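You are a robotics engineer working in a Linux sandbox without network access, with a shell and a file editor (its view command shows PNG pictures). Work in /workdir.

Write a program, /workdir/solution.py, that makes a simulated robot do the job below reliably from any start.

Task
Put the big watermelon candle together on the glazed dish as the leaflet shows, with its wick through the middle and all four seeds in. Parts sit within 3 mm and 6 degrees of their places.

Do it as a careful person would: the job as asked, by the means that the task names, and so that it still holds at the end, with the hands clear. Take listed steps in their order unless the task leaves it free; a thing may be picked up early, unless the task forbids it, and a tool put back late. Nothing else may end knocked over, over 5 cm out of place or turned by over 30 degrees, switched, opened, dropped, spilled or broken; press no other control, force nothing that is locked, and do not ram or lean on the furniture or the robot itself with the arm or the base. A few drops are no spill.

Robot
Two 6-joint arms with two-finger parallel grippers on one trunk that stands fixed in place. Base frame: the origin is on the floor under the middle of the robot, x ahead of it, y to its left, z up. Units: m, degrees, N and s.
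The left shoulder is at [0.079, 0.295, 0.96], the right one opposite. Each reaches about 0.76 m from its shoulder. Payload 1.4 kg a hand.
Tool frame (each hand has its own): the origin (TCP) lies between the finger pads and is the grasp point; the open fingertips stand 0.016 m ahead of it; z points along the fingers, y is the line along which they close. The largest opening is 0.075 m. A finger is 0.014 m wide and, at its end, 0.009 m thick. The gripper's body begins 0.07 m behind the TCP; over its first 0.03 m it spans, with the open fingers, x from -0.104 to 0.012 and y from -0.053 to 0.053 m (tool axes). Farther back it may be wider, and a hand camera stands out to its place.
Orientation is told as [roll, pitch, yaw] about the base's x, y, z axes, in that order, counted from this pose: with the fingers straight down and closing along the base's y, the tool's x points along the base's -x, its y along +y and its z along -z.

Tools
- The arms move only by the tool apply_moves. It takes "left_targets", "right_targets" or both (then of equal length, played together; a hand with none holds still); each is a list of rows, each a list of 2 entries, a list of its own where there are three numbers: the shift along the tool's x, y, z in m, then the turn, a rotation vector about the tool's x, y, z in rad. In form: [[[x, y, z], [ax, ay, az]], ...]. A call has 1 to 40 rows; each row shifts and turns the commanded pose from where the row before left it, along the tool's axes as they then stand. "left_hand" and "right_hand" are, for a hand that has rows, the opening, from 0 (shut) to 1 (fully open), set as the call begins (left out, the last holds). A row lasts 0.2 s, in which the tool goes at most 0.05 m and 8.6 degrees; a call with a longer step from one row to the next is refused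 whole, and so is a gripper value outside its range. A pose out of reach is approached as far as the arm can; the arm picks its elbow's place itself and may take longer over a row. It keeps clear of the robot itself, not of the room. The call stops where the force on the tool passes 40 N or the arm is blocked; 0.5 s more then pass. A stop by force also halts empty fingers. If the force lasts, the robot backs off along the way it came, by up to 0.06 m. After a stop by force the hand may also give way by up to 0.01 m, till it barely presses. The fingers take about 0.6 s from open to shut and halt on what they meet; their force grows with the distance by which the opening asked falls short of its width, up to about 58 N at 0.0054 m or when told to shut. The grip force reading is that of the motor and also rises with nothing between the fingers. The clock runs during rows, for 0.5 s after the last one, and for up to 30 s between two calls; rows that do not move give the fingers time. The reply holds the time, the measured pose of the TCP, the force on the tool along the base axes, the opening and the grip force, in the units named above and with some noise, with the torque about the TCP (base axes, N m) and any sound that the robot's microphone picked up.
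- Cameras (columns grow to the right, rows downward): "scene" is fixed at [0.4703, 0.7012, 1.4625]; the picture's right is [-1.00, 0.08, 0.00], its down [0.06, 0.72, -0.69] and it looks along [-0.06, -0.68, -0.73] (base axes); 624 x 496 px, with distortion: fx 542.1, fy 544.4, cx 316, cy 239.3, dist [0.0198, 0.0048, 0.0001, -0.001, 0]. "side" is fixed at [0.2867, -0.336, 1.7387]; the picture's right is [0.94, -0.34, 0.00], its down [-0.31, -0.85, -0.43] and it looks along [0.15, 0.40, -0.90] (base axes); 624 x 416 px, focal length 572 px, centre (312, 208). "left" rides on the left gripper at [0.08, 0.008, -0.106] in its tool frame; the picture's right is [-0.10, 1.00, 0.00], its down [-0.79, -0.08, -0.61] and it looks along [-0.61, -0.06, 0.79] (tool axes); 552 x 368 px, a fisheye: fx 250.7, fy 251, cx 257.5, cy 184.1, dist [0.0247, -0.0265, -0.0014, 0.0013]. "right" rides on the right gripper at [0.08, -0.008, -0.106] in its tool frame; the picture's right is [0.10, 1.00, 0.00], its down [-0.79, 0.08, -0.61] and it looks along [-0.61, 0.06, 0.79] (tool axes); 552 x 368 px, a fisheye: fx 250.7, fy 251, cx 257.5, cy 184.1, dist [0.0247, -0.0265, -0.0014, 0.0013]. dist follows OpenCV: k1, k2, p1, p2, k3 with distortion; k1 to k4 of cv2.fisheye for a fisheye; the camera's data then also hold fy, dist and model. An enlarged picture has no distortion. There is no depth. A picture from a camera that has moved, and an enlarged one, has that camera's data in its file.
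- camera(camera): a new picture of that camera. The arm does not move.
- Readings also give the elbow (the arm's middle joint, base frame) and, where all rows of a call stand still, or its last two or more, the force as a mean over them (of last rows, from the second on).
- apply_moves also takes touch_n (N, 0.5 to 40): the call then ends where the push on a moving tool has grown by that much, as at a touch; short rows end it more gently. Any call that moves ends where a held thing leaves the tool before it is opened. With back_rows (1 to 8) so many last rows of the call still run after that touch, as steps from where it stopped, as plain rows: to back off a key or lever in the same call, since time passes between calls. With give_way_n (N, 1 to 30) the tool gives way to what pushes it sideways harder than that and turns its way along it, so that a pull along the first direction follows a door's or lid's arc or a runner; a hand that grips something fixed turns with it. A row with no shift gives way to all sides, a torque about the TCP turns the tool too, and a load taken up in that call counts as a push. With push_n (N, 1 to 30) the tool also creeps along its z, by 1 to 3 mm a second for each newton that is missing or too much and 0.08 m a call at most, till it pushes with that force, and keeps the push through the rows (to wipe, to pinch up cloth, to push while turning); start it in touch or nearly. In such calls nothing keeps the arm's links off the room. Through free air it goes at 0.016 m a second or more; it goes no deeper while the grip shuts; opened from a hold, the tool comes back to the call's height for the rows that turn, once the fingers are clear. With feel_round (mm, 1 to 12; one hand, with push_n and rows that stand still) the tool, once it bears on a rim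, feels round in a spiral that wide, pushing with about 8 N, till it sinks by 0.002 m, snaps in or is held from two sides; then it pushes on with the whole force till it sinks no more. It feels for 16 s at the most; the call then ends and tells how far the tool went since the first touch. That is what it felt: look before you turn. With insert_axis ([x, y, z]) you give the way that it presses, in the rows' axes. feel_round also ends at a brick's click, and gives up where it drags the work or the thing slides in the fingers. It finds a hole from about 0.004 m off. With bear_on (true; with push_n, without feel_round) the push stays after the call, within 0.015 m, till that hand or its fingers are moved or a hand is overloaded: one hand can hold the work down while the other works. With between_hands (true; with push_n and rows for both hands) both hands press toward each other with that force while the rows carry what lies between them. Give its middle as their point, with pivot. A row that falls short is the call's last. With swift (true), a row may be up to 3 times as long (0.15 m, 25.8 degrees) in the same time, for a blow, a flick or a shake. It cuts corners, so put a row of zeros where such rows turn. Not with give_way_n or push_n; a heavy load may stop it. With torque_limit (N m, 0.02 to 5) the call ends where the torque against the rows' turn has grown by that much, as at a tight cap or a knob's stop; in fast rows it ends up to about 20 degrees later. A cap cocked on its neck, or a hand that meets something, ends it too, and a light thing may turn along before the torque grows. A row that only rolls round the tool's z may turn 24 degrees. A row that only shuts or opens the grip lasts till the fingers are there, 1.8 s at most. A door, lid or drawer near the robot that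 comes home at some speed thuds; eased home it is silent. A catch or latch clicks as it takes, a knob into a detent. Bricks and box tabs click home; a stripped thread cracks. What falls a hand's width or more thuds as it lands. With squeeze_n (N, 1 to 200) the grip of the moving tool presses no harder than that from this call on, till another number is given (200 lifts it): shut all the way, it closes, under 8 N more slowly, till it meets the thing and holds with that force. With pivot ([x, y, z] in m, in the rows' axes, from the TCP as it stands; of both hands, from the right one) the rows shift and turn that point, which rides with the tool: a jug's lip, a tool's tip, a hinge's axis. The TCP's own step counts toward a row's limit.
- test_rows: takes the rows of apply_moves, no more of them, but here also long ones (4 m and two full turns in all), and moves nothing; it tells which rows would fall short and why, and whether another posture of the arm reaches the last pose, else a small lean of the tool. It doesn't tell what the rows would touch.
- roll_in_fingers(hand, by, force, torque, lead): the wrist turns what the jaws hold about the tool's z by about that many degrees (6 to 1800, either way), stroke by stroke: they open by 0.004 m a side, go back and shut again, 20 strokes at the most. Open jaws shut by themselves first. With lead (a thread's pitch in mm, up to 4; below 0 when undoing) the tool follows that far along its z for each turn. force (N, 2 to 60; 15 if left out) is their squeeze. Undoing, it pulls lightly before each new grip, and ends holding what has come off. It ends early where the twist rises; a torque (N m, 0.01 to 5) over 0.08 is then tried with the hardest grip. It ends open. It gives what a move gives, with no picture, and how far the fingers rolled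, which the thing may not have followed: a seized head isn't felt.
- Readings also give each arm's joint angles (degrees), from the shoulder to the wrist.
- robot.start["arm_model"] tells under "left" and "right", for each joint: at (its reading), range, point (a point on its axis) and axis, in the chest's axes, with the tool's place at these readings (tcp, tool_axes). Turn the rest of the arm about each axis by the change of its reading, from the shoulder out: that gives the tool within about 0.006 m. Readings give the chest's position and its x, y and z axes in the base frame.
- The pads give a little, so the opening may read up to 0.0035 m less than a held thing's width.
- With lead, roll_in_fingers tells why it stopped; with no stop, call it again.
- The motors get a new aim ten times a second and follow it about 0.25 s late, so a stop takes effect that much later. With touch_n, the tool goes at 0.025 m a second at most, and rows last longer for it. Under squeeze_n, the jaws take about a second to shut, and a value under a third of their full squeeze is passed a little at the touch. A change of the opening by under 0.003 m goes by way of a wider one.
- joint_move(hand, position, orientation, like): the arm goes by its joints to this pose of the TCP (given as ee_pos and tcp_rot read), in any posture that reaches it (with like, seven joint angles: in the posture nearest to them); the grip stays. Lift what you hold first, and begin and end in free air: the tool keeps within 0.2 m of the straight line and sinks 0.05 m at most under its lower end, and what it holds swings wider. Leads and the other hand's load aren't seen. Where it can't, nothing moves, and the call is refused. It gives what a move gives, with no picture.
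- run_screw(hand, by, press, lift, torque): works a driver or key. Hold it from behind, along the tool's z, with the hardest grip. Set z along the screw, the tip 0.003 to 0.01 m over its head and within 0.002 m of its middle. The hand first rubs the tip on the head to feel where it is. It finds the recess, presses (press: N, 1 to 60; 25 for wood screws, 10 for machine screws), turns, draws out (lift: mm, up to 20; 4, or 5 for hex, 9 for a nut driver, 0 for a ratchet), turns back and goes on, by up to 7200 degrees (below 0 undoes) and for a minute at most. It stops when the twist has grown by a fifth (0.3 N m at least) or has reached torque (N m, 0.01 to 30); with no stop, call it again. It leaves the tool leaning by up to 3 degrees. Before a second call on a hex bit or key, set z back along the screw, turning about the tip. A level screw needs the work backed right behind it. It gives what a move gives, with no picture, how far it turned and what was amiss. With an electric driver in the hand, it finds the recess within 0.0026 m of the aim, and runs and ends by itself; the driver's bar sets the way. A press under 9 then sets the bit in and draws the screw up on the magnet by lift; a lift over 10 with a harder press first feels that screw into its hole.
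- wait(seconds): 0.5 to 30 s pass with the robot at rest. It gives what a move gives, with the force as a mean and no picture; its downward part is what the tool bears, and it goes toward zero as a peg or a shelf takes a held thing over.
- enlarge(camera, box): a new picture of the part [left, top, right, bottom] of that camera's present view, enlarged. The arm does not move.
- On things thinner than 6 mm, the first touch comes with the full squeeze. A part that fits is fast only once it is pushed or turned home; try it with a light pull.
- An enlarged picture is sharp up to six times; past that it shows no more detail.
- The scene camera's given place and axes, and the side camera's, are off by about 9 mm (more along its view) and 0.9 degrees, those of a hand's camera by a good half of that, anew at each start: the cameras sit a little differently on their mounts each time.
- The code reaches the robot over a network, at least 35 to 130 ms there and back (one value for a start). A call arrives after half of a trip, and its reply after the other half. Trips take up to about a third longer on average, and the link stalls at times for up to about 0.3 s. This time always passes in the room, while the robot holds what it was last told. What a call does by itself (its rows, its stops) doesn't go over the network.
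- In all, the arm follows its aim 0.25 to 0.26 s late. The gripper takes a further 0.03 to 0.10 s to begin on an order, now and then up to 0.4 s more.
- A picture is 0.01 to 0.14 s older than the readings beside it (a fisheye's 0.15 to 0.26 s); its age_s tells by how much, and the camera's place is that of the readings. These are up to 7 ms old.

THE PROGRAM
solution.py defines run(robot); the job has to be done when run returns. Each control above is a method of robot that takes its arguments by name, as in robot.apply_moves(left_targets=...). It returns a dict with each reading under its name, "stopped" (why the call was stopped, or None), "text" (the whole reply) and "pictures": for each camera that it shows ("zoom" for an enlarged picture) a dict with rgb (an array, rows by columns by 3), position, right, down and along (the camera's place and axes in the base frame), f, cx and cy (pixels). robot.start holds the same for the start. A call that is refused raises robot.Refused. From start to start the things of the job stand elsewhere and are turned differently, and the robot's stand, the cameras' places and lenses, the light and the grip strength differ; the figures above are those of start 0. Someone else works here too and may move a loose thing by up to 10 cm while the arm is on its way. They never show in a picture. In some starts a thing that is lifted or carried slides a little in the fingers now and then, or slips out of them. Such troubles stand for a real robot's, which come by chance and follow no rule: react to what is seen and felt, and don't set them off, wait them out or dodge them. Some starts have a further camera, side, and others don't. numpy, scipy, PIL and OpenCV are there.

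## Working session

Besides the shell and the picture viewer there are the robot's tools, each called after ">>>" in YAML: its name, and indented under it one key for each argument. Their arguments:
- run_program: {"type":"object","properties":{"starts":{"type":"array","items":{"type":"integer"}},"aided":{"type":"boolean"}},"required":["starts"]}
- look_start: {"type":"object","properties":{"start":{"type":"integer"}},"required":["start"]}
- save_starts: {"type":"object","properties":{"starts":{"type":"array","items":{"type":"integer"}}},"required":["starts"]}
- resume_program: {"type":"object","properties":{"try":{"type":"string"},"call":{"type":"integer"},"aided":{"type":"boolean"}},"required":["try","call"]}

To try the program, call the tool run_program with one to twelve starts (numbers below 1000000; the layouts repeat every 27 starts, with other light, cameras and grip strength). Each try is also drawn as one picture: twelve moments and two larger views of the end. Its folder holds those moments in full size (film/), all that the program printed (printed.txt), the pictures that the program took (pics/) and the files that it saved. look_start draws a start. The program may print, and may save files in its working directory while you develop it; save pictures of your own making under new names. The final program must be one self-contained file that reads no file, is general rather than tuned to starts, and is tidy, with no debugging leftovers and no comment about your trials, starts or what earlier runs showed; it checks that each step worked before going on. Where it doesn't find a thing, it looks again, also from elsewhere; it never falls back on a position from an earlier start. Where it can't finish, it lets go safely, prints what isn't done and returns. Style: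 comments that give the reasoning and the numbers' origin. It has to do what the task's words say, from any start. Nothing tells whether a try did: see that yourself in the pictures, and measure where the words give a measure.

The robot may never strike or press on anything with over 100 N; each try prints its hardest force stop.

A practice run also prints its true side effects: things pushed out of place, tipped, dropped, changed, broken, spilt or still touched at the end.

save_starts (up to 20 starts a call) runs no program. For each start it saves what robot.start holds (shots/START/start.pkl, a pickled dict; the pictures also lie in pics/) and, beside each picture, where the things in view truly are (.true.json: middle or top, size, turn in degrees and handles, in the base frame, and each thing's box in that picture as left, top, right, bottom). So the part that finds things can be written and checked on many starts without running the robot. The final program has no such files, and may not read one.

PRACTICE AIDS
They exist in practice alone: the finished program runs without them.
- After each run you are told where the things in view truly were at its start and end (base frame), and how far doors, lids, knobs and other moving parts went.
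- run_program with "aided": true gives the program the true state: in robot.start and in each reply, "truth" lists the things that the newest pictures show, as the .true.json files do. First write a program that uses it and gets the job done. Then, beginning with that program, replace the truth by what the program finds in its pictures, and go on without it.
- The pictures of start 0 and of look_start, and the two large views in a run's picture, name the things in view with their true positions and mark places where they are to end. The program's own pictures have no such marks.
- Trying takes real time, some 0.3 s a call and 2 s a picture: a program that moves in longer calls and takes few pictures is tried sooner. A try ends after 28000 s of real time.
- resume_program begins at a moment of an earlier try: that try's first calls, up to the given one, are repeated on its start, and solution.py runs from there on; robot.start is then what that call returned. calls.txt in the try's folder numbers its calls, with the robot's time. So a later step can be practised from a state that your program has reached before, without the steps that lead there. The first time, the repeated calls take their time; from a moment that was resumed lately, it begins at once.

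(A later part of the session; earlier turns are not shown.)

```bash
cd /workdir; cat src/g_*.py src/h_*.py
```

```text
# ---------------------------------------------------------------------------------------------
# Spotting things in wide pictures
# ---------------------------------------------------------------------------------------------

# How a thing shows on a level at some height (mm): its material fills a disc or ring (radii in
# mm), and not the rings beside that. 'usual' is the contrast that it has in good pictures.
Mark = collections.namedtuple("Mark", "material height ring beside usual")
MARKS = {
    DISH: [Mark("teal", 15, (0, 75), [(90, 117)], 0.8)],
    RIND: [Mark("green", 22, (0, 36), [(52, 68)], 0.7)],
    HEART: [Mark("red", 27, (0, 24), [(36, 48)], 0.7)],
    PITH: [Mark("pale", 48, (31, 36), [(20, 28), (39, 47)], 0.2),  # its rim
           Mark("pale", 30, (0, 26), [(44, 60)], 0.3)],            # fallen
    WICK: [Mark("steel", 1, (4, 8), [(0, 2), (11, 15)], 0.12)],    # its disc round the dark collar
    SEED: [Mark("dark", 9, (0, 4.5), [(11, 16)], 0.6)],
}
FALLEN_DISC = [Mark(material, 8, (0, 3.5), [(9, 14)], 0.3) for material in ("dark", "pale")]
FAINT = 0.25  # of the usual contrast: below this a mark is not worth a closer look


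def level_grid(xs, ys, height, cell):
    x, y = np.meshgrid(np.arange(*xs, cell), np.arange(*ys, cell), indexing="ij")
    return np.stack([x, y, np.full_like(x, height)], -1)


def ring_mean(values, weights, inner, outer):
    """The weighted mean over a ring round each cell (radii in cells), and the share weighed."""
    steps = np.arange(-int(outer), int(outer) + 1)
    radius = np.hypot(steps[:, None], steps)
    kernel = ((radius >= inner) & (radius <= outer)).astype(np.float32)
    total, share = (cv2.filter2D(image.astype(np.float32), -1, kernel / kernel.sum(),
                                 borderType=cv2.BORDER_CONSTANT)
                    for image in (values * weights, weights))
    return total / np.maximum(share, 1e-3), share


def votes(pictures, mark, grid):
    """How well the pictures agree that the mark is at each place; 1 is as well as usual."""
    cell = (grid[1, 0, 0] - grid[0, 0, 0]) / MM
    total, weight = 0.0, 0.15  # a place that is hardly seen gets few votes
    for picture in pictures:
        pixels = picture.pixels(grid)
        match, seen = tone(sample(picture.colours, pixels), mark.material), picture.sees(pixels)
        (within, share), *beside = (ring_mean(match, seen, *np.divide(radii, cell))
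                                    for radii in [mark.ring] + mark.beside)
        contrast = (within - np.max([mean for mean, _ in beside], 0)) / mark.usual
        # Near and steep views count most.
        ray = grid - picture.eye
        share = ramp(share, 0.3, 0.8) * (ray[..., 2] / length(ray)) ** 2 * 0.3 / length(ray)
        total, weight = total + share * np.clip(contrast, -0.2, 1.3), weight + share
    return total / weight


def spot_dish(picture):
    """Roughly where a picture shows the dish, anywhere in front of the robot."""
    mark = MARKS[DISH][0]
    grid = level_grid((0.12, 0.72), (-0.40, 0.45), BOARD_TOP + mark.height * MM, 4 * MM)
    score = votes([picture], mark, grid)
    return grid.reshape(-1, 3)[score.argmax()] if score.max() > 0.4 else None


def spot(room, pictures, mark, count):
    """The best (score, place on the ground) for a mark, apart from what is known to be there."""
    cell = float(np.clip(mark.ring[1] / 12, 1.2, 3.0)) * MM
    grid = room.board + level_grid((TABLE_NEAR - 0.01, LEAFLET_FOOT + 0.04),
                                   (TABLE_RIGHT, TABLE_LEFT), 0, cell)
    grid[..., 2] = room.level_at(grid) + mark.height * MM
    score, found = votes(pictures, mark, grid), []
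    places, score = grid[score > FAINT], score[score > FAINT]
    # Nothing lies inside the furniture; this also leaves out the drawings on the leaflet.
    score[room.clearance(places, room.posts(lost=False)) < min(0.3 * mark.height, 3) * MM] = 0
    if mark.material == "dark":  # the rack's holes are dark even with no seed in them
        score[room.off_rack(places) < 0] -= 0.35
    while len(found) < count and score.max(initial=0) > FAINT:
        best = places[score.argmax()]
        found.append((score.max(), best - mark.height * MM * UP))
        score[length(places - best) < mark.beside[-1][0] * 1.2 * MM] = 0
    return found


def fallen_wicks(room, place):
    """The poses in which a wick comes to rest that tips over with its disc at the place."""
    heading, tilt = np.meshgrid(np.arange(0, 360, 3) * DEG, np.arange(15, 110, 1.5) * DEG, indexing="ij")
    axes = np.stack([np.sin(tilt) * np.cos(heading), np.sin(tilt) * np.sin(heading), np.cos(tilt)], -1)
    feet = place + WICK.DISC * np.sin(tilt)[..., None] * UP
    points = feet[:, :, None] + np.linspace(0.018, WICK.height, 6)[:, None] * axes[:, :, None]
    room_left = room.clearance(points.reshape(-1, 3), room.posts(lost=False)).reshape(points.shape[:-1])
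    touch = (room_left.min(-1) < WICK.STICK + 0.5 * MM).argmax(1)
    return np.array([shift(*feet[i, j]) @ spin("z", heading[i, j]) @ spin("y", tilt[i, j])
                     for i, j in enumerate(touch)])


def stick_votes(pictures, poses):
    """Lit from above, a fallen wick is a thin line that is brighter than both its sides."""
    points = poses[:, None, :3, 3] + np.linspace(0.010, 0.064, 19)[:, None] * poses[:, None, :3, 2]
    total, weight = 0.0, 15.0
    for picture in pictures:
        level, pixels = np.log(picture.colours[..., 1] + 0.1), picture.pixels(points)
        across = unit(pixels[:, -1] - pixels[:, 0])[:, None, ::-1] * [1, -1]
        across *= 2.5 + 2 * MM * picture.scale_at(points[0, 0])
        # The brightest pixel nearby is taken, as the poses are only rough.
        line = sample(cv2.dilate(level, np.ones((3, 3))), pixels) - np.maximum(
            sample(level, pixels + across), sample(level, pixels - across))
        seen = picture.sees(pixels)
        total, weight = total + (np.clip(line / 0.15, -1, 1) * seen).sum(1), weight + seen.sum(1)
    return total / weight


def candidates(room, pictures, shape):
    """Rough poses at which the pictures may show a loose part of this shape, the best first."""
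    solids = [part.solid for part in room.parts if part is not room.dish and not part.lost]
    pictures = [picture.without(solids) for picture in pictures]
    found = [(score, shift(*place)) for mark in MARKS[shape]
             for score, place in spot(room, pictures, mark, 6 if shape is SEED else 2)]
    if shape is WICK and all(score < 0.65 for score, _ in found):
        lines = [picture.without(room.bright_lines()) for picture in pictures]
        for score, place in (each for mark in FALLEN_DISC for each in spot(room, pictures, mark, 6)):
            poses = fallen_wicks(room, place)
            scores = stick_votes(lines, poses) * min(1.0, score + 0.3)
            found.append((0.8 * scores.max(), poses[scores.argmax()]))
    return [pose for score, pose in sorted(found, key=lambda pair: -pair[0]) if score > FAINT]


# ---------------------------------------------------------------------------------------------
# Measuring with the hands' cameras
# ---------------------------------------------------------------------------------------------

def covariance_along(frame, spread):
    turn = np.kron(np.eye(2), frame[:3, :3])
    return turn @ np.diag(np.square(spread)) @ turn.T


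class Eyes:
    def __init__(self, room):
        self.room = room

    # Calibration

    def find_mount(self, arm):
        """The open fingers show how the camera sits on the hand."""
        tips = np.vstack([FINGER_LINE * [1, side, 1] + [0, side * MAX_OPENING / 2, 0]
                          for side in (1, -1)])[[1, 4, 7, 9, 12, 15]]
        picture = arm.zoom(carry(arm.tool, tips), 8 * MM, masked=False)
        picture.pose = arm.calibration.mount
        fit = Fit([picture], finger_edges, np.eye(4), tolerance_of(4, 4, 0.4), 12 * MM)
        if fit.support > 0.6:
            arm.calibration.mount = inverse(fit.pose) @ arm.calibration.mount
        return fit.support > 0.6

    def find_grey(self, arm, picture):
        """Takes the board's colour as the measure for this camera's colours."""
        pixels = picture.pixels(level_grid((-0.12, 0.12), (-0.3, 0.3), 0, 0.01) + self.room.board)
        grey = np.median(sample(picture.colours, pixels[picture.sees(pixels)]), 0)
        arm.grey, picture.colours = arm.grey * grey, picture.colours / grey.astype(np.float32)

    def take_bearings(self, arm, picture, links):
        """Finds the camera from the landmarks in a wide picture, and calibrates the arm by it."""
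        room, calibration = self.room, arm.calibration
        picture.pose = calibration.tool(links) @ calibration.mount
        doubt = calibration.doubt(links)
        # The landmarks are moved in place of the camera, in a frame that has it at its origin.
        frame = shift(*picture.eye)

        def edges(eye):
            return [edge.moved(inverse(frame) @ pose)
                    for pose, edges_of in ((room.dish.pose, DISH.edges), (shift(*room.board), board_edges))
                    for edge in edges_of(carry(inverse(pose) @ frame, eye))]

        guesses = [frame]
        if not calibration.sights:
            # Readings may be off by 6 degrees. Start from the likeliest pose that brings the dish
            # to where it is seen, and from others along the three ways that then stay most open.
            dish = spot_dish(picture)
            if dish is None:
                return False
            known, seen = room.dish.middle - picture.eye, unit(dish - picture.eye)
            across = np.linalg.svd(seen[None])[2][1:]
            slopes = np.hstack([across, np.cross(known, across)])
            gain = doubt @ slopes.T @ np.linalg.inv(slopes @ doubt @ slopes.T + np.eye(2) * 1e-5)
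            likeliest = -gain @ across @ known
            variances, ways = np.linalg.eigh((doubt - gain @ slopes @ doubt)[3:, 3:])
            guesses = [nudged(frame, likeliest)] + [
                nudged(frame, likeliest + side * np.append(np.cross(known, turn), turn))
                for turn in (ways * np.sqrt(variances)).T for side in (1.4, -1.4)]
        # Three standard deviations of the camera's turn, at the usual 0.3 m, and some more.
        reach = min(0.03, 0.9 * math.sqrt(np.trace(doubt[3:, 3:])) + 3 * MM)
        view = picture.without([part.solid for part in room.parts if part is not room.dish])
        fit = max((Fit([view], edges, guess, doubt, reach) for guess in guesses), key=support_of)
        if fit.seen < 40 or fit.support < (0.6 if calibration.sights else 0.7):
            return False
        picture.pose = frame @ inverse(fit.pose) @ picture.pose
        calibration.add(links, picture.pose, fit.information)
        return True

    def find_leaflet(self, pictures):
        """Where its foot runs decides how near to it a part can be taken."""
        room = self.room
        nearest = sorted(pictures, key=lambda picture: length(picture.eye - room.leaflet[:3, 3]))
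        fit = Fit([self.unhidden(picture, room.dish) for picture in nearest[:8]], leaflet_edges,
                  room.leaflet, np.array([12 * MM] + [1e-5] * 4 + [2 * DEG]), 22 * MM)
        # If it is not made out, it is taken to be as near as it may be.
        room.leaflet = fit.pose if fit.support > 0.5 else shift(x=-0.02) @ room.leaflet

    # Parts

    def unhidden(self, picture, part):
        """The picture without the other parts that may stand in front of this one."""
        solids = []
        for other in self.room.parts:
            if other is part or other is self.room.dish or other.lost or part.is_in(other):
                continue
            solid = other.solid
            if other.base is not None:  # only what stands out of its base
                solid[:, 2] = np.maximum(solid[:, 2], other.base.top)
            nearer = length(other.middle - picture.eye) < length(part.middle - picture.eye)
            if (part is self.room.dish or solid[:, 2].min() > part.middle[2]
                    or nearer and other.top > part.pose[2, 3] + 8 * MM):
                solids.append(solid)
        return picture.without(solids)

    def fit(self, part, picture, spread, reach, guess=None):
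        """Fits a part to a picture, starting from where it is believed to be."""
        shape, guess = part.shape, part.pose if guess is None else guess
        cover = -math.inf  # the height up to which it is sunk in something
        if part.base is not None and (shape, part.base.shape) != (WICK, PITH):
            cover = part.base.top
        elif shape is SEED and is_upright(guess) and self.room.off_rack(guess[:3, 3]) < 0:
            cover = BOARD_TOP + RACK_SOLID[:, 2].max()

        def edges(eye):
            found = shape.edges(eye) + (shape.pocket_edges() if part.pockets_known else [])
            found = [edge.only(carry(guess, edge.points)[:, 2] > cover + 1.5 * MM) for edge in found]
            return [edge for edge in found if len(edge.points)]

        return Fit([self.unhidden(picture, part)], edges, guess, spread, reach)

    @staticmethod
    def at_rest(part, across, turn=6.0):
        """How far a part that stands or lies may be from where it is believed to be."""
        upright = is_upright(part.pose)
        if upright and part.shape.is_round and not part.pockets_known:
            turn = 0.01  # nothing shows it
        return np.append(tolerance_of(across, 0.6, 0.5 if upright else 1.2)[:5], turn * DEG)

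    def _guesses(self, part):
        """The ways in which a spotted part may stand or lie; the usual ones come first."""
        shape, place = part.shape, part.middle
        place[2] = self.room.level_at(place)
        turns = [spin("z", heading) for heading in HEADINGS[::2]]
        if shape is WICK and not is_upright(part.pose):
            return [[part.pose @ shift(z=along * MM) for along in (0, -5, 5)]]
        upright = [standing_at(place, turn, shape) for turn in turns[:1 if shape.is_round else None]]
        return [upright] + [[standing_at(place, turn @ attitude, shape) for turn in turns]
                            for attitude in shape.fallen]

    def recognise(self, part, picture):
        """Tells whether a spotted part is there, and measures how it stands or lies."""
        shape, best = part.shape, None
        part.pockets_known = False
        for rank, guesses in enumerate(self._guesses(part)):
            for guess in guesses:
                spread = self.at_rest(Part(shape, guess), 8, 15)
                fit = self.fit(part, picture, spread, min(0.025, 3 * MM + 0.4 * shape.radius), guess)
                fit.support -= 0.04 * min(rank, 2)
                if fit.seen >= 30 and (best is None or fit.support > best.support):
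                    best = fit
            if best is not None and best.support > 0.85:
                break
        if best is None or best.support < 0.68:
            return False
        part.pose, part.checked = best.pose, True
        if shape is HEART and is_upright(part.pose):
            self.find_pockets(part, picture)
        return True

    def find_pockets(self, heart, picture):
        """Turns the heart's pose so that its four pockets lie where the picture is darkest."""
        picture = self.unhidden(picture, heart)
        points = np.stack([circle(radius * MM, HEART.height) for radius in (17, 19, 21, 23)])
        pixels = picture.pixels(carry(heart.pose, points))
        red, seen = sample(picture.colours, pixels)[..., 0], picture.sees(pixels)
        if seen.mean() > 0.5:
            waves = np.exp(4j * np.arctan2(points[..., 1], points[..., 0]))[seen]
            heart.pose = heart.pose @ spin("z", np.angle(np.sum((red[seen].mean() - red[seen]) * waves)) / 4)
            heart.pockets_known = True

    def seated_pose(self, part, picture):
        """Where a picture shows the part resting flat on its base, or None if it does not."""
        base, dish, seat = part.base, self.room.dish, inverse(part.base.pose) @ part.pose
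        # The dish tells the camera's pose, so that all in the candle is measured against it.
        fit = self.fit(dish, picture, self.at_rest(dish, 2), 3 * MM)
        if fit.support > 0.55:
            picture.pose = dish.pose @ inverse(fit.pose) @ picture.pose
        flat = np.array([1, 1, 0.3, 0.3, 0.3, 1])
        if base is not dish:
            fit = self.fit(base, picture, self.at_rest(base, 2) * flat, 3 * MM)
            if fit.support > 0.55:
                base.pose = fit.pose
        part.pose = base.pose @ seat
        fit = self.fit(part, picture, self.at_rest(part, 2, 4) * flat, 4 * MM)
        print(" ", part.shape.name, f"{fit.support:.2f}", gap(part.pose, fit.pose) / tolerance_of(1, 1, 1), gap(dish.pose, fit.pose)[:2] / MM)
        return fit.pose if fit.support > 0.65 and fit.seen >= 15 else None

    def is_gone(self, part, picture):
        """Whether a wide picture has a good view of a standing part's place, and shows it empty."""
        mark, place = MARKS[part.shape][0], part.pose[:3, 3]
        picture = self.unhidden(picture, part)
        half, ray = mark.beside[-1][1] * MM + 0.004, part.middle - picture.eye
        grid = level_grid((-half, half), (-half, half), mark.height * MM, half / 20) + place
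        if (not is_upright(part.pose) or length(ray) > 0.33 or ray[2] > -0.7 * length(ray)
                or picture.sees(picture.pixels(grid)).mean() < 0.75):
            return False
        return votes([picture], mark, grid)[16:25, 16:25].max() < 0.1
```

```bash
cd /workdir; cat src/i_*.py src/j_*.py
```

```text
# ---------------------------------------------------------------------------------------------
# Taking and putting
# ---------------------------------------------------------------------------------------------

TIPS = (0, 0, FINGER_TIP)
PADS = shift(z=12.5 * MM)  # where the pads bear on a part
SQUEEZE = {RIND: 25, PITH: 25, WICK: 10, HEART: 25, SEED: 12}
# How far off its aim a part may land, in mm. The heart's funnel will centre the wick.
LANDING = {RIND: 0.9, PITH: 0.9, WICK: 2.0, HEART: 0.9, SEED: 1.3}


class Hands:
    def __init__(self, room, arms, eyes):
        self.room, self.arms, self.eyes = room, arms, eyes

    def go(self, arm, goal):
        """Takes an arm to a pose in free air; the other arm first gets out of its way."""
        for other in self.arms:
            if other is not arm:
                self.park(other)
        self._travel(arm, goal)

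    def park(self, arm):
        if not is_parked(arm):
            self._travel(arm, PARKING[arm.hand])

    def _travel(self, arm, goal):
        for q in Planner(self.room, self.arms, arm.held).route(arm, goal, arm.opening):
            arm.glide(q)

    def look(self, arm):
        """A wide picture. It renews the calibration here, and shows if anything has been moved."""
        picture = arm.look()
        self.eyes.take_bearings(arm, picture, arm.links)
        for part in self.room.parts[1:]:
            if part.base is None and not part.lost and self.eyes.is_gone(part, picture):
                part.lost = True
        return picture

    def views(self, point, distance, count, *tried):
        """Brings a hand's camera to look at the point from one side after another."""
        for arm, tool in Planner(self.room, self.arms).viewpoints(point, distance, count, tried):
            if arm.opening < MAX_OPENING - 5 * MM:
                arm.open_to(MAX_OPENING)
            self.go(arm, tool)
            yield arm

    # Taking

    def _refit(self, part, picture, spread, reach):
        """Measures again a part that is at rest."""
        fit = self.eyes.fit(part, picture, spread, reach)
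        for x, y in ((1, 0), (0, 1), (-1, 0), (0, -1)):
            if fit.support < 0.7:  # it may have caught on a shadow's edge
                guess = shift(x * reach / 3, y * reach / 3) @ part.pose
                fit = max(fit, self.eyes.fit(part, picture, spread, reach, guess), key=support_of)
        if fit.support < 0.55:
            part.checked = False
            raise Trouble(f"the {part.shape.name} is not where it was seen")
        return fit

    def take(self, part, hold):
        arm = hold.arm
        arm.take_aim()
        arm.open_to(hold.opening)
        rise = part.top + HOVER - lowest_tip(part.pose @ hold.grip)
        self.go(arm, raised(part.pose @ hold.grip, rise))
        self.look(arm)
        for other in self.room.parts:
            if other.lost:
                raise Trouble(f"the {other.shape.name} is no longer where it was")
        fit = self._refit(part, arm.zoom(part.solid, 8 * MM), self.eyes.at_rest(part, 4), 5 * MM)
        part.pose = fit.pose
        arm.settle(raised(part.pose @ hold.grip, rise), TIPS, tolerance_of(3, 8, 3))
        arm.settle(part.pose @ hold.grip, TIPS, tolerance_of(2.2, 1.5, 2.5))
        doubt = fit.covariance + np.diag(tolerance_of(0.6, 0.3, 0.2) ** 2)  # as the hand has moved
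        part.pose = self._refit(part, arm.zoom(part.solid, 6 * MM), doubt, 2.5 * MM).pose
        arm.settle(part.pose @ hold.grip, TIPS, tolerance_of(2.7, 1.8, 3))
        arm.open_to(0, SQUEEZE[part.shape])
        # The pads give by up to 3.5 mm.
        if not max(0.4 * MM, hold.width - 4.5 * MM) < arm.opening < hold.width + 3 * MM:
            part.checked = False
            raise Trouble(f"the fingers shut to {arm.opening / MM:.1f} mm on the {part.shape.name}")
        # The pads centre and square the part; along them it stays as it was seen.
        off = gap(PADS, inverse(arm.tool) @ part.pose @ hold.grip @ PADS) * [1, 0, 1, 0, 1, 0]
        arm.held, arm.in_hand = part, nudged(PADS, off) @ inverse(hold.grip @ PADS)
        arm.empty_below = max(0.3 * MM, 0.4 * arm.opening)
        part.base = None
        arm.rise(0.02)
        self._check_held(arm, arm.zoom(carry(arm.tool @ arm.in_hand, part.shape.solid), 5 * MM))

    def _check_held(self, arm, picture):
        """Measures how the part lies in the fingers, in which it may slide and swing."""
        part = arm.held
        part.pose = arm.tool @ arm.in_hand
        # It slides along the pads and swings about them, a rim also across them. The wick's
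        # little disc tells its distance too poorly to show a slide.
        pads = arm.tool @ PADS
        slide = 0.1 * MM if part.shape is WICK else 1.5 * MM
        spread = covariance_along(pads, [slide, 0.5 * MM, slide, 2.5 * DEG, 3 * DEG, 1.5 * DEG])
        lever = np.eye(6)
        lever[:3, 3:] = np.cross(np.eye(3), part.pose[:3, 3] - pads[:3, 3]).T
        spread = lever @ spread @ lever.T
        fit = self.eyes.fit(part, picture, spread, 4 * MM)
        if fit.support < 0.7:  # it may have slid much farther than it usually does
            fit = max(fit, self.eyes.fit(part, picture, 16 * spread, 10 * MM), key=support_of)
        if fit.support < 0.4:
            raise Trouble(f"the {part.shape.name} is not in the fingers as it was")
        part.pose = fit.pose
        arm.in_hand = inverse(arm.tool) @ fit.pose

    # Putting

    def _line_up(self, arm, end, height, base, seat):
        """Holds the part over its seat on the base, and gives where one picture shows that to be."""
        part, foot = arm.held, arm.in_hand[:3, 3]
        arm.settle(raised(end, height) @ inverse(arm.in_hand), foot, tolerance_of(2.5, 3, 2.5))
        part.pose = arm.tool @ arm.in_hand
        picture = arm.zoom(np.vstack([part.solid, base.solid]), 3 * MM)
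        self._check_held(arm, picture)
        end = self._refit(base, picture, self.eyes.at_rest(base, 3), 4 * MM).pose @ seat
        arm.settle(raised(end, height) @ inverse(arm.in_hand), foot, tolerance_of(1.2, 3, 2))
        return end

    @staticmethod
    def _lower(arm, end, allowed):
        """Lowers the part till it bears; gives how far over the end it then is.

        The forces read are too rough to feel so light a touch. But the joints are soft: when the
        part bears, the hand stays behind its command. The last two millimetres are left to the
        shoulder alone, as other joints would go on after the touch and drag the part.
        """
        def miss(turn=0.0):
            return gap(end, arm.calibration.tool(arm.links + turn * SHOULDER) @ arm.in_hand)[:3]

        def reaches(goal):
            arm.step(goal, arm.in_hand[:3, 3], tolerance_of(0.5, 1.5, 1.5), free=False)
            return gap(goal, arm.tool)[2] < 6 * MM

        goal = end @ inverse(arm.in_hand)
        for height in np.array([40, 12]) * MM:
            if miss()[2] > height + 8 * MM and not reaches(raised(goal, height)):
                return miss()[2]
        for tries_left in (3, 2, 1, 0):
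            if not reaches(arm.calibration.tool(arm.joints(goal) - 0.3 * DEG * SHOULDER)):
                return miss()[2]
            way = miss(DEG) - miss()
            landing = miss() - way * miss()[2] / way[2]
            if not tries_left or length(landing) < allowed * (1.6 - 0.2 * tries_left):
                break
            reaches(raised(goal, 10 * MM))  # the joints scatter, so another go may land better
        for _ in range(4):
            if arm.press():
                break
        return miss()[2]

    def put(self, arm, end, rise, base):
        """Puts the part into the candle, coming down by the rise."""
        part, seat = arm.held, inverse(base.pose) @ end
        self.go(arm, raised(end, rise) @ inverse(arm.in_hand))
        for _ in range(3):
            # The wick's foot is seen against the floor that it is to stand on only when near it.
            for height in (rise, 10 * MM) if part.shape is WICK else (rise,):
                end = self._line_up(arm, end, height, base, seat)
            # Whatever a part can catch on is 5 mm or more over its seat; the wick may have slid.
            short = self._lower(arm, end, LANDING[part.shape] * MM)
            print("  short", round(short / MM, 1), gap(end, arm.tool @ arm.in_hand) / tolerance_of(1, 1, 1))
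            if short < (12 if part.shape is WICK else 3.5) * MM:
                part.base = base
                self.let_go(arm, base.pose @ seat)
                return
            arm.rise(rise - short)
        raise Trouble(f"the {part.shape.name} stops {short / MM:.0f} mm short of its place")

    def put_down(self, arm, end):
        part = arm.held
        self.go(arm, raised(end, HOVER) @ inverse(arm.in_hand))
        arm.settle(raised(end, HOVER) @ inverse(arm.in_hand), arm.in_hand[:3, 3], tolerance_of(4, 4, 2.5))
        self._lower(arm, end, 5 * MM)
        part.checked = False
        self.let_go(arm, end)

    def let_go(self, arm, pose):
        part, arm.held = arm.held, None
        part.pose = pose
        self.withdraw(arm, part.top)

    def withdraw(self, arm, top):
        """Opens the fingers a little, and rises till they are over the height."""
        arm.open_to(arm.opening + 2 * LET_GO + 1 * MM)
        for _ in range(3):
            if lowest_tip(arm.tool) < top + HOVER / 2:
                arm.rise(top + HOVER - lowest_tip(arm.tool))


# ---------------------------------------------------------------------------------------------
# The job
# ---------------------------------------------------------------------------------------------

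# Poses from which the left hand looks; the right hand's are their mirror images.
OVERLOOK = [(0.33, 0.17, 0.95, -25), (0.30, 0.10, 0.97, 0), (0.36, 0.14, 0.97, -60)]
# From the dish: x, y, the height, the heading and the pitch. They turn every joint well, as the
# calibration needs, and see each place from several sides.
SURVEY = [(-0.09, 0.14, 0.95, -25, 5), (-0.03, 0.10, 0.90, 0, 0), (-0.01, 0.03, 0.87, -95, 12),
          (0.09, 0.06, 0.88, -20, 25), (0.0, 0.06, 0.87, 40, 18), (0.06, 0.26, 0.88, 0, 20),
          (0.03, 0.27, 0.87, 75, 5), (-0.05, 0.30, 0.89, -65, 10), (-0.05, 0.27, 0.90, 0, -5)]
# The leaflet's steps after the dish, which is there already, and what each part goes on.
ORDER = [RIND, PITH, WICK, HEART] + [SEED] * 4
BASES = {RIND: DISH, PITH: RIND, WICK: PITH, HEART: PITH, SEED: HEART}


class Job:
    def __init__(self, robot):
        self.robot = robot
        self.arms = [Arm(robot, hand) for hand in SIDE]
        for arm in self.arms:
            arm.take_aim()
            arm.open_to(MAX_OPENING)
            arm.glide(arm.joints(PARKING[arm.hand]))
        self.room = Room(self.find_board())
        self.eyes = Eyes(self.room)
        self.hands = Hands(self.room, self.arms, self.eyes)
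        self.leads = {}     # for each shape, further places where it may have been spotted
        self.upset = False  # whether the last step failed halfway

    def find_board(self):
        """The board's middle, by the dish on it, seen from high over anything on the table."""
        for (x, y, z, heading), arm in itertools.product(OVERLOOK, self.arms):
            side = SIDE[arm.hand]
            arm.glide(arm.joints(shift(x, side * y, z) @ tool_turn(side * heading * DEG, 5 * DEG)))
            picture = arm.look()
            dish = spot_dish(picture)
            if dish is not None:
                room = Room(np.array([dish[0], dish[1], BOARD_TOP]) - DISH_ON_BOARD)
                Eyes(room).find_grey(arm, picture)
                if Eyes(room).take_bearings(arm, picture, arm.links):
                    # The shoulder's seeming shift is the board's; the calibration starts anew.
                    board = room.board - np.append(arm.calibration.errors[6:8], 0)
                    arm.calibration = Calibration(arm.hand, arm.calibration.mount)
                    return board
            arm.glide(arm.joints(PARKING[arm.hand]))
        raise Trouble("the dish and its board are not to be seen")

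    def survey_poses(self, arm):
        side, planner = SIDE[arm.hand], Planner(self.room, self.arms)
        for x, y, z, heading, pitch in SURVEY:
            place = self.room.board + DISH_ON_BOARD + [x, side * y, z - BOARD_TOP]
            inward = unit((arm_root(arm.hand) - place) * [1, 1, 0])
            for pull, more in sorted(itertools.product(np.arange(0, 0.2, 0.01), (0, 8, 16)),
                                     key=lambda pair: pair[0] + 0.004 * pair[1]):
                tool = shift(*place + pull * inward) @ tool_turn(side * heading * DEG, (pitch + more) * DEG)
                if planner.joint_strain(arm, tool) < 2 and planner.clearance(arm, tool, MAX_OPENING) > 0.04:
                    yield tool
                    break

    def survey(self):
        """Calibrates both arms; gives wide pictures of everything on the table."""
        pictures = []
        for arm in self.arms:
            waiting, mounted = [], bool(arm.calibration.sights)
            arm.open_to(MAX_OPENING)
            for tool in self.survey_poses(arm):
                self.hands.go(arm, tool)
                if not mounted:
                    self.eyes.find_grey(arm, arm.look())
                    mounted = self.eyes.find_mount(arm)
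                    if not mounted:
                        continue
                waiting.append((arm.look(), arm.links))
                if self.eyes.take_bearings(arm, *waiting[-1]):
                    pictures.append(waiting.pop()[0])
            pictures += [picture for picture, links in waiting
                         if self.eyes.take_bearings(arm, picture, links)]
            if len(arm.calibration.sights) < 5:
                raise Trouble(f"the {arm.hand} camera does not make out the board")
        return pictures

    # Finding the parts

    def parts_of(self, shape):
        return [part for part in self.room.parts if part.shape is shape]

    def take_stock(self):
        """Spots the parts, the big ones first, as they hide the small ones."""
        pictures = self.survey()
        for shape in (RIND, HEART, PITH):
            self.leads[shape] = candidates(self.room, pictures, shape)
            for pose in self.leads[shape]:
                part = Part(shape, pose)
                whole = [each for each in pictures if each.sees(each.pixels(part.solid)).mean() > 0.9]
                whole.sort(key=lambda picture: length(picture.eye - part.middle))
                if any(self.eyes.recognise(part, picture) for picture in whole[:3]):
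                    self.room.parts.append(part)
                    break
        self.eyes.find_leaflet(pictures)
        for shape in (SEED, WICK):
            self.leads[shape] = candidates(self.room, pictures, shape)
            for _ in range(min(len(self.leads[shape]), ORDER.count(shape))):
                self.room.parts.append(Part(shape, self.leads[shape].pop(0)))

    def examine(self, part):
        """Looks closely at a part that is only spotted, if need be from a second side."""
        for arm in self.hands.views(part.middle, 0.055 + part.shape.radius + part.shape.height / 4, 2):
            self.hands.look(arm)
            if self.eyes.recognise(part, arm.zoom(part.solid, 8 * MM + 0.3 * part.shape.radius)):
                part.lost = False
                return True
        return False

    def _leads(self, shape, lost):
        """Where to look for a part: round where it was lost, then ever more widely."""
        if lost is not None:
            place = lost.middle * [1, 1, 0] + BOARD_TOP * UP
            pictures = [self.hands.look(arm) for arm in self.hands.views(place, 0.15, 4)]
            near = [pose for pose in candidates(self.room, pictures, shape)
                    if length(pose[:3, 3] - place) < 0.25]
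            yield from near[:3]
        leads, self.leads[shape] = self.leads[shape], []
        yield from leads[:3]
        yield from candidates(self.room, self.survey(), shape)[:4]

    def search(self, shape, lost=None):
        """Finds a part of this shape that is not on the map."""
        for pose in self._leads(shape, lost):
            part = Part(shape, pose)
            self.room.parts.append(part)
            try:
                found = self.examine(part)
            finally:
                self.room.parts.remove(part)
            if found:
                self.room.parts = [each for each in self.room.parts if each is not lost] + [part]
                return
        raise Trouble(f"the {shape.name} is not found")

    def bring_map_up_to_date(self, shape):
        """Sees to it that no part is missing, and that those of this shape are measured."""
        for _ in range(12):
            lost = [part for part in self.room.parts if part.lost]
            missing = [each for each in ORDER if len(self.parts_of(each)) < ORDER.count(each)]
            unchecked = [part for part in self.parts_of(shape) if not part.checked]
            if lost:
                self.search(lost[0].shape, lost[0])
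            elif missing:
                self.search(missing[0])
            elif unchecked:
                part = min(unchecked, key=lambda part: length(part.middle - self.busy_arm().tool[:3, 3]))
                part.lost = not self.examine(part)
            else:
                return
        raise Trouble("the parts are not where they are seen")

    # Building

    def busy_arm(self):
        return min(self.arms, key=is_parked)

    def goals(self, shape, base):
        """A function that lists the (pose, cost) places on the base for a part at some pose."""
        # It goes on the dish's axis as far as half of its 2 mm of play allows, so that the
        # small misses don't add up.
        inward = gap(base.pose, self.room.dish.pose)[:3] * [1, 1, 0]
        seat = shift(*carry(base.pose, [0, 0, shape.seat]) + unit(inward) * min(length(inward), 1 * MM))

        def cost(yaw):
            # A hand turns by 90 degrees either way, so pockets in line with an arm are best filled.
            return (shape is HEART) * sum(
                math.sin(2 * (yaw - bearing(seat[:3, 3] - arm_root(hand)))) ** 2 for hand in SIDE)

        return lambda pose: [(seat @ spin("z", yaw), cost(yaw)) for yaw in bearing(pose[:, 0]) + HEADINGS]

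    def next_seed(self, heart, rise):
        """The seed and pocket to begin with, so that all pairs together are easiest."""
        seeds = self.parts_of(SEED)
        pockets = [heart.pose @ spin("z", k * math.pi / 2) @ shift(HEART.POCKET_RADIUS, 0, SEED.seat)
                   @ spin("z", math.pi) for k in range(4)]
        pockets = [pocket for pocket in pockets if all(
            length(gap(pocket, seed.pose)[:3]) > 0.01 for seed in seeds if seed.base)]
        costs = {}
        for seed in (seed for seed in seeds if seed.base is None):
            planner = Planner(self.room, self.arms, seed)
            costs[seed] = [planner.finish(seed.pose, lambda _, pocket=pocket: [(pocket, 0)], rise)[0]
                           for pocket in pockets]
        pairings = [list(zip(costs, order)) for order in itertools.permutations(range(len(pockets)))]
        pairs = min(pairings, key=lambda pairs: sum(min(costs[seed][k], 15) for seed, k in pairs))
        seed, k = min(pairs, key=lambda pair: min(costs[pair[0]][pair[1]], 15)
                      + 20 * length(pair[0].middle - self.busy_arm().tool[:3, 3]))
        return seed, lambda _: [(pockets[k], 0)]

    def move_one(self, shape, base):
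        """Moves a loose part of the shape onto the base, or to a place on the way there."""
        in_the_way = [base] + (self.parts_of(WICK) if shape is HEART else [])
        rise = max(part.top for part in in_the_way) - base.pose[2, 3] - shape.seat + 7 * MM
        if shape is SEED:
            part, goals = self.next_seed(base, rise)
        else:
            part, goals = self.parts_of(shape)[0], self.goals(shape, base)
        hold, end, final = Planner(self.room, self.arms, part).transfer(goals, rise)
        self.hands.take(part, hold)
        if final:
            self.hands.put(hold.arm, end, rise, base)
            self.check_seat(part, hold.arm)
        else:
            self.hands.put_down(hold.arm, end)

    def check_seat(self, part, arm):
        """Measures a part that has just been let go, if need be from other sides too."""
        base, seat, dish = part.base, inverse(part.base.pose) @ part.pose, self.room.dish
        for arm in itertools.chain([arm], self.hands.views(part.middle, 0.1, 2, arm.camera)):
            frame = base.solid if part.shape is SEED else dish.solid
            pose = self.eyes.seated_pose(part, arm.zoom(np.vstack([part.solid, frame]), 3 * MM))
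            if pose is not None:
                break
        else:
            part.base, part.lost = None, True
            raise Trouble(f"the {part.shape.name} is not seen in its place")
        part.pose, off = pose, gap(base.pose @ seat, pose)
        # The task allows 3 mm and 6 degrees; the measure is good to a sixth of that.
        if part.shape is WICK:
            is_off = length(off[:2]) > 5 * MM  # the heart's funnel takes in nearly twice that
        elif part.shape is SEED:
            is_off = length(off[:2]) > 2.6 * MM or abs(off[5]) > 5 * DEG
        else:
            is_off = length(off[:2]) > 1.5 * MM and length(gap(dish.pose, pose)[:2]) > 2.2 * MM
        if is_off:
            part.base = None
            raise Trouble(f"the {part.shape.name} sits {length(off[:2]) / MM:.1f} mm off its place")
        if part.shape is HEART:
            wick = self.parts_of(WICK)[0]
            wick.base, wick.pose = part, shift(*gap(wick.pose, part.pose)[:2]) @ wick.pose

    def recover(self):
        """After a step has failed: nothing in the fingers, and these clear of everything."""
        for arm in self.arms:
            arm.take_aim()
            if arm.held:
                self.hands.put_down(arm, Planner(self.room, self.arms, arm.held).aside(arm))
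            elif not is_parked(arm):
                near = [top for x, y, radius, top in self.room.posts()
                        if length(arm.tool[:2, 3] - [x, y]) < radius + 0.05]
                self.hands.withdraw(arm, max(near, default=BOARD_TOP))

    def build(self):
        for step, shape in enumerate(ORDER):
            base = self.parts_of(BASES[shape])[0]
            for attempt in itertools.count():
                if sum(part.base is not None for part in self.room.parts) > step:
                    break
                if attempt == 10:
                    raise Trouble(f"the {shape.name} could not be put in")
                try:
                    if self.upset:
                        self.recover()
                        self.upset = False
                    self.bring_map_up_to_date(shape)
                    self.move_one(shape, base)
                except Trouble as trouble:
                    print(trouble)
                    self.upset = True
```

```bash
cd /workdir/dev; cat hooks.py run_dev.py lib.py build.sh ed.py cl.sh m.py tr.py ft.py s4.py; ls ../runs | tail -30; du -sh ../runs; df -h /workdir | tail -1
```

```text
# ---- development hooks ----
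import pickle, time, sys, traceback
np.set_printoptions(precision=1, suppress=True, linewidth=200)
FITS = []; CALLS = [0]; TRUTH = {}
class Spy:
    def __init__(s, r): SPY.append(s); s.r = r; s.start = r.start; s.Refused = r.Refused; s.log = open("calls.log", "w")
    def __getattr__(s, name):
        def f(**kw):
            CALLS[0] += 1; out = getattr(s.r, name)(**kw)
            if out.get("truth") and out.get("pictures"): TRUTH["now"] = out["truth"]; TRUTH.setdefault("all", []).extend(out["truth"])
            h = "left" if "left_targets" in kw else "right"
            s.log.write(f"{CALLS[0]} {name} {sys._getframe(1).f_code.co_name}<{'<'.join(x.name for x in traceback.extract_stack()[-3:-8:-1])} " + (f"{h} n={len(kw[h + '_targets'])} t={out['time']} p={out[h + '_ee_pos']} F={out[h + '_force']} w={out[h + '_gripper_width']} g={out[h + '_grip_force']} {out['stopped'] or ''} {out.get('sound') or out.get('sounds') or ''}" if name == "apply_moves" else "") + "\n"); s.log.flush()
            return out
        return f
def overlay(pic, items, text):
    im = np.clip(pic.colours[..., ::-1] * 125, 0, 255).astype(np.uint8).copy()
    im[(cv2.dilate(pic.hidden, np.ones((3, 3))) > 0) & (pic.hidden == 0)] = (0, 200, 200)
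    for edges, pose, col in items:
        for e in edges(carry(inverse(pose), pic.eye)):
            if len(e.points):
                uv = pic.pixels(carry(pose, e.points))
                for u in uv[pic.sees(uv)]: im[max(0, int(u[1] - .5)):int(u[1] + 1.5), max(0, int(u[0] - .5)):int(u[0] + 1.5)] = col
    cv2.putText(im, text, (4, 16), 0, .5, (0, 0, 0), 3); cv2.putText(im, text, (4, 16), 0, .5, (255, 255, 255), 1); return im
_fit_init = Fit.__init__
FL = open("fits.log", "w")
def _spy_fit(self, pictures, edges, guess, spread, reach):
    _fit_init(self, pictures, edges, guess, spread, reach)
    st = [x.name for x in traceback.extract_stack()[-2:-6:-1]]; fr = sys._getframe(1).f_locals; name = fr["shape"].name if "shape" in fr else ""
    FITS.append(1); tag = f"{CALLS[0]:04d}_{len(FITS):04d}_{name}_{st[1]}"
    FL.write(f"{tag} {st[2]} sup {self.support:.2f} n {self.seen} moved {gap(guess, self.pose) / tolerance_of(1, 1, 1)} at {self.pose[:3, 3] / MM}\n"); FL.flush()
    if name and not QUIET[0] and st[1] != "recognise":
        cv2.imwrite(f"fit_{tag}.jpg", overlay(pictures[-1], [(edges, guess, (255, 200, 0)), (edges, self.pose, (255, 0, 255))], f"{tag} {self.support:.2f}"))
        pickle.dump(dict(pics=[pack(p) for p in pictures], guess=guess, spread=spread, reach=reach, pose=self.pose, name=name, truth=TRUTH.get("now")), open(f"fit_{tag}.pkl", "wb"))
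QUIET = [False]
def pack(p): return dict(p.__dict__, colours=cv2.imencode(".png", np.clip(p.colours * 100 + .5, 0, 255).astype(np.uint8))[1], hidden=cv2.imencode(".png", p.hidden)[1])
Fit.__init__ = _spy_fit
_recognise = Eyes.recognise
def _spy_recognise(self, part, picture):
    guess = part.pose; ok = _recognise(self, part, picture); tag = f"{CALLS[0]:04d}_{len(FITS):04d}_{part.shape.name}_recognise"
    cv2.imwrite(f"fit_{tag}.jpg", overlay(picture, [(part.shape.edges, guess, (255, 200, 0)), (part.shape.edges, part.pose, (255, 0, 255))], f"{tag} {ok} {tilt_of(part.pose) / DEG:.0f}"))
    pickle.dump(dict(pics=[pack(picture)], guess=guess, pose=part.pose, name=part.shape.name, truth=TRUTH.get("now"), ok=ok), open(f"fit_{tag}.pkl", "wb")); return ok
Eyes.recognise = _spy_recognise
_land = Arm._land
LANDS = []
def _spy_land(self, commands, start, end, learning):
    q0, leads = self.q, self.leads.copy(); _land(self, commands, start, end, learning)
    LANDS.append(dict(call=CALLS[0], hand=self.hand, q0=q0, start=start, end=end, q=self.q, leads=leads, learning=max(learning), held=self.held and self.held.shape.name))
    SPY[0].log.write("     turn " + " ".join(f"{a / DEG:5.1f}" for a in end - start) + " miss " + " ".join(f"{a / DEG:5.2f}" for a in self.q - end) + f" mm {gap(tool_at(self.hand, end), tool_at(self.hand, self.q))[:3] / MM}\n")
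Arm._land = _spy_land
SPY = []
def guarded(f):
    def run(robot):
        try: f(robot)
        except Exception as e:
            print("EXC", repr(e), "at call", CALLS[0], "<".join(f"{x.name}:{x.lineno}" for x in traceback.extract_tb(e.__traceback__)[::-1][:6]))
        pickle.dump(LANDS, open("lands.pkl", "wb"))
    return run
import io
class _P(pickle.Pickler):
    def persistent_id(s, o):
        if isinstance(o, Spy): return "robot"
        if isinstance(o, (Shape, type)):
            for k, v in globals().items():
                if v is o and k[0] != "_" and (isinstance(o, Shape) or o.__module__ == Shape.__module__): return k
class _U(pickle.Unpickler):
    def persistent_load(s, k): return SPY[0] if k == "robot" else globals()[k]
def checkpoint(job, tag=""):
    with open(f"ck_{CALLS[0]:04d}{tag}.pkl", "wb") as f: _P(f).dump((job, CALLS[0], TRUTH.get("now")))
def restore(path):
    job, CALLS[0], TRUTH["now"] = _U(open(path, "rb")).load(); return job
RESUME = None
_move_one = Job.move_one
def _spy_move(self, shape, base):
    SPY[0].log.write(f"== move {shape.name}\n"); return _move_one(self, shape, base)
Job.move_one = _spy_move
_update = Job.bring_map_up_to_date
def _spy_update(self, shape): checkpoint(self); return _update(self, shape)
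Job.bring_map_up_to_date = _spy_update
_recover = Job.recover
def _spy_recover(self): checkpoint(self); return _recover(self)
Job.recover = _spy_recover
_survey = Job.survey
def _spy_survey(self):
    pictures = _survey(self)
    if not os.path.exists("survey.pkl"): pickle.dump(dict(pics=[pack(p) for p in pictures], board=self.room.board, truth=TRUTH.get("all")), open("survey.pkl", "wb"))
    return pictures
Job.survey = _spy_survey
_print = print
def print(*a): _print(CALLS[0], *a); SPY[0].log.write("== " + " ".join(map(str, a)) + "\n")
import os
@guarded
def run(robot):
    robot = Spy(robot)
    if RESUME: job = restore(RESUME)
    else: job = Job(robot); job.take_stock()
    job.build()
    for arm in job.arms: job.hands.park(arm)
import glob,pickle,sys
for f in sorted(glob.glob('/workdir/src/[a-y]_*.py')): exec(compile(open(f).read(),f,'exec'))
from plot import grid,panel
from truth import truth
np.set_printoptions(precision=2,suppress=True,linewidth=200)
U6=np.array([MM]*3+[DEG]*3)
def show(pic,items=(),k=1.0,text='',gain=110,mask=True):
    im=np.clip(pic.colours[...,::-1]*gain,0,255).astype(np.uint8).copy()
    if mask: im[(cv2.dilate(pic.hidden,np.ones((3,3)))>0)&(pic.hidden==0)]=(0,255,255)
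    im=cv2.resize(im,None,fx=k,fy=k,interpolation=cv2.INTER_CUBIC if k>1 else cv2.INTER_AREA)
    for edges,pose in items:
        for e in edges(carry(inverse(pose),pic.eye)):
            uv=pic.pixels(carry(pose,e.points))
            if len(uv):
                for u in uv[pic.sees(uv)]*k: im[max(0,int(u[1]-.5)):int(u[1]+1.5),max(0,int(u[0]-.5)):int(u[0]+1.5)]=(255,0,255)
    cv2.putText(im,text,(4,14),0,.45,(255,255,255),1); return im
def unpack(d):
    p=Picture.__new__(Picture); p.__dict__.update(d); p.colours=cv2.imdecode(d['colours'],-1).astype(np.float32)/100; p.hidden=cv2.imdecode(d['hidden'],-1); return p
def pack(p): return dict(p.__dict__, colours=cv2.imencode(".png", np.clip(p.colours * 100 + .5, 0, 255).astype(np.uint8))[1], hidden=cv2.imencode(".png", p.hidden)[1])
SH={'rind':RIND,'pith':PITH,'heart':HEART,'wick':WICK,'seed':SEED,'dish':DISH}
def load_survey(f):
    S=pickle.load(open(f,'rb')); T=list({(t['name'],tuple(t['centre'])):t for t in S['truth']}.values())
    d=S['board']+DISH_ON_BOARD-[t['centre'] for t in T if 'dish' in t['name']][0]; d[2]=0
    return [unpack(p) for p in S['pics']],Room(S['board']),T,d
def load_fit(f):
    F=pickle.load(open(f,'rb')); F['pics']=[unpack(p) for p in F['pics']]; return F
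def load_ck(f):
    class U(pickle.Unpickler):
        def persistent_load(s,k): return None if k=='robot' else globals()[k]
    return U(open(f,'rb')).load()
#!/bin/sh
# build.sh [dev run file]: solution.py from the modules, with the hooks if a run file is given
cd /workdir
if [ -n "$1" ]; then cat src/[a-y]_*.py dev/hooks.py dev/$1 > solution.py; else cat src/*.py > solution.py; fi
python3 -m py_compile solution.py && wc -l solution.py
def sub(f,*pairs):
    f='/workdir/src/'+f if '/' not in f else f
    s=open(f).read()
    for a,b in zip(pairs[::2],pairs[1::2]):
        assert a in s,(f,a); s=s.replace(a,b)
    open(f,'w').write(s)
def between(f,a,b,new):
    f='/workdir/src/'+f if '/' not in f else f
    s=open(f).read(); i=s.index(a); j=s.index(b,i) if b else len(s); open(f,'w').write(s[:i]+new+s[j:])
# cl.sh from to : short call log
awk -v a=$1 -v b=$2 '/^[0-9]/{n=$1} n>=a && n<=b' calls.log | sed -E 's/apply_moves _call<(_command<_land<_spy_land<)?//; s/<(mount|run|<module>)[^ ]*//; s/ t=[0-9.]+//; s/, /,/g; s/ +/ /g' | cut -c1-${3:-130}
import sys,glob,cv2
from plot import grid
cols=int(sys.argv[1]); k=float(sys.argv[2]); fs=[f for a in sys.argv[3:] for f in sorted(glob.glob(a))]
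grid([cv2.resize(cv2.imread(f),None,fx=k,fy=k,interpolation=cv2.INTER_AREA) for f in fs],cols,'/tmp/m.png')
# tr.py RUN...: true places against the dish at each seat check
from lib import *
for R in sys.argv[1:]:
    out={}
    for f in sorted(glob.glob(f'../runs/{R}/fit_*.pkl')):
        if 'seat' not in f and 'sits' not in f: continue
        T=pickle.load(open(f,'rb'))['truth']; dish=[t for t in T if 'dish' in t['name']]
        if dish: out[f.split('fit_')[1][:4]]=' '.join(f"{t['name'].split()[1 if 'melon' not in t['name'] else 2]}({(t['centre'][0]-dish[0]['centre'][0])/MM:.0f},{(t['centre'][1]-dish[0]['centre'][1])/MM:.0f},{t['centre'][2]/MM:.0f},t{t['tilt']})" for t in T if length(np.subtract(t['centre'],dish[0]['centre'])[:2])<.08 and 'dish' not in t['name'] and 'board' not in t['name'])
    for k,v in out.items(): print(R,k,v)
# ft.py rundir [glob]: fits against the truth
from lib import *
R=sys.argv[1]; np.set_printoptions(precision=1)
fs=sorted(glob.glob(f'../runs/{R}/fit_'+(sys.argv[2] if len(sys.argv)>2 else '*')+'.pkl'))
sv=glob.glob(f'../runs/{R}/survey.pkl') or sorted(glob.glob(f'../runs/*_{R.split("_")[1]}/survey.pkl'))[-1:]
d=load_survey(sv[0])[3]
for f in fs:
    F=pickle.load(open(f,'rb')); sh=SH[F['name']]; m=carry(F['pose'],sh.middle)-d
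    ts=[t for t in F['truth'] or [] if F['name'] in t['name']]
    if ts:
        t=min(ts,key=lambda t:length(m-t['centre'])); print(f.split('fit_')[1][:-4],(m-t['centre'])/MM,f"tilt {tilt_of(F['pose'])/DEG:.1f}/{t['tilt']} dyaw {wrapped(bearing(F['pose'][:,0])-t['yaw']*DEG)/DEG:.0f}")
from lib import *
ims=[]
for R in ('019_start1','019_start3','019_start4','019_start24'):
  for f in sorted(glob.glob(f'../runs/{R}/fit_*_check_seat.pkl')):
    F=load_fit(f); sh=SH[F['name']]
    if sh is SEED or R=='019_start24':
        call=int(f.split('fit_')[1][:4]); job=load_ck(f'../runs/{R}/ck_{call:04d}.pkl')[0]
        part=min(job.parts_of(sh),key=lambda p:length(p.pose[:3,3]-F['guess'][:3,3]))
        if sh is DISH: continue
        part.base=job.parts_of(BASES[sh])[0]; part.pose=raised(F['guess'],-.5*MM*(sh is SEED)); p=F['pics'][0]
        print(R,call,end=''); po=job.eyes.seated_pose(part,p); ims.append(show(p,[(sh.edges,po if po is not None else part.pose)],.6,f'{R} {call} {po is not None}',gain=150))
grid(ims,5,'/tmp/m.png')
008_start19
009_start17
009_start4
010_start17
010_start4
011_start0
011_start11
011_start14
011_start16
011_start22
011_start23
011_start24
011_start3
011_start8
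011_start9
012_start1
012_start4
013_start1
014_start1
015_start1
016_start1
017_start1
017_start3
018_start3
019_start1
019_start24
019_start3
019_start4
020_start1
021_start1
1.1G	../runs
/dev/vda        252G  2.7G   79G   4% /
```

```bash
cd /workdir/dev; OMP_NUM_THREADS=1 python3 s4.py; ls ../runs/019_start24/fit_*pith* | head -40
```

```text
019_start1 196  seed 0.39 [-2.56  2.79 -0.01 -0.03  0.    0.71] [ 12.17 -13.49]
019_start1 232  seed 0.47 [-0.08 -2.19  0.01  0.07 -0.07 -0.29] [-12.28   8.27]
019_start1 262  seed 0.51 [ 4.01  1.13  0.03  0.04  0.07 -3.76] [ -7.75 -14.04]
019_start3 231  seed 0.45 [3.48 1.22 0.03 0.02 0.02 1.8 ] [ -5.36 -15.55]
019_start3 260  seed 0.38 [ -1.91  -1.06  -0.01   0.03   0.02 -11.02] [ -9.47 -18.47]
019_start3 375  seed 0.81 [ 0.05  0.44  0.    0.02 -0.03 -0.5 ] [18.02 -9.34]
019_start4 259  seed 0.38 [ 4.48  0.07 -0.01  0.    0.01 -0.23] [-14.56   6.76]
019_start24 71  rind 0.93 [ 1.45 -0.84 -0.02  0.06  0.18  0.  ] [ 1.46 -0.86]
019_start24 96  rind 0.88 [-1.14 -1.22  0.02 -0.23  0.06  0.  ] [ 1.77 -1.  ]
019_start24 96  pith 0.53 [ 0.74 -0.14 -0.02  0.26  0.22  0.  ] [ 2.8  -1.32]
../runs/019_start24/fit_0047_0040_pith_recognise.jpg
../runs/019_start24/fit_0047_0040_pith_recognise.pkl
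../runs/019_start24/fit_0078_0051_pith__refit.jpg
../runs/019_start24/fit_0078_0051_pith__refit.pkl
../runs/019_start24/fit_0080_0052_pith__refit.jpg
../runs/019_start24/fit_0080_0052_pith__refit.pkl
../runs/019_start24/fit_0083_0053_pith__check_held.jpg
../runs/019_start24/fit_0083_0053_pith__check_held.pkl
../runs/019_start24/fit_0087_0054_pith__check_held.jpg
../runs/019_start24/fit_0087_0054_pith__check_held.pkl
../runs/019_start24/fit_0087_0055_pith__check_held.jpg
../runs/019_start24/fit_0087_0055_pith__check_held.pkl
../runs/019_start24/fit_0096_0058_pith_check_seat.jpg
../runs/019_start24/fit_0096_0058_pith_check_seat.pkl
../runs/019_start24/fit_0102_0072_pith_recognise.jpg
../runs/019_start24/fit_0102_0072_pith_recognise.pkl
../runs/019_start24/fit_0105_0086_pith_recognise.jpg
../runs/019_start24/fit_0105_0086_pith_recognise.pkl
```

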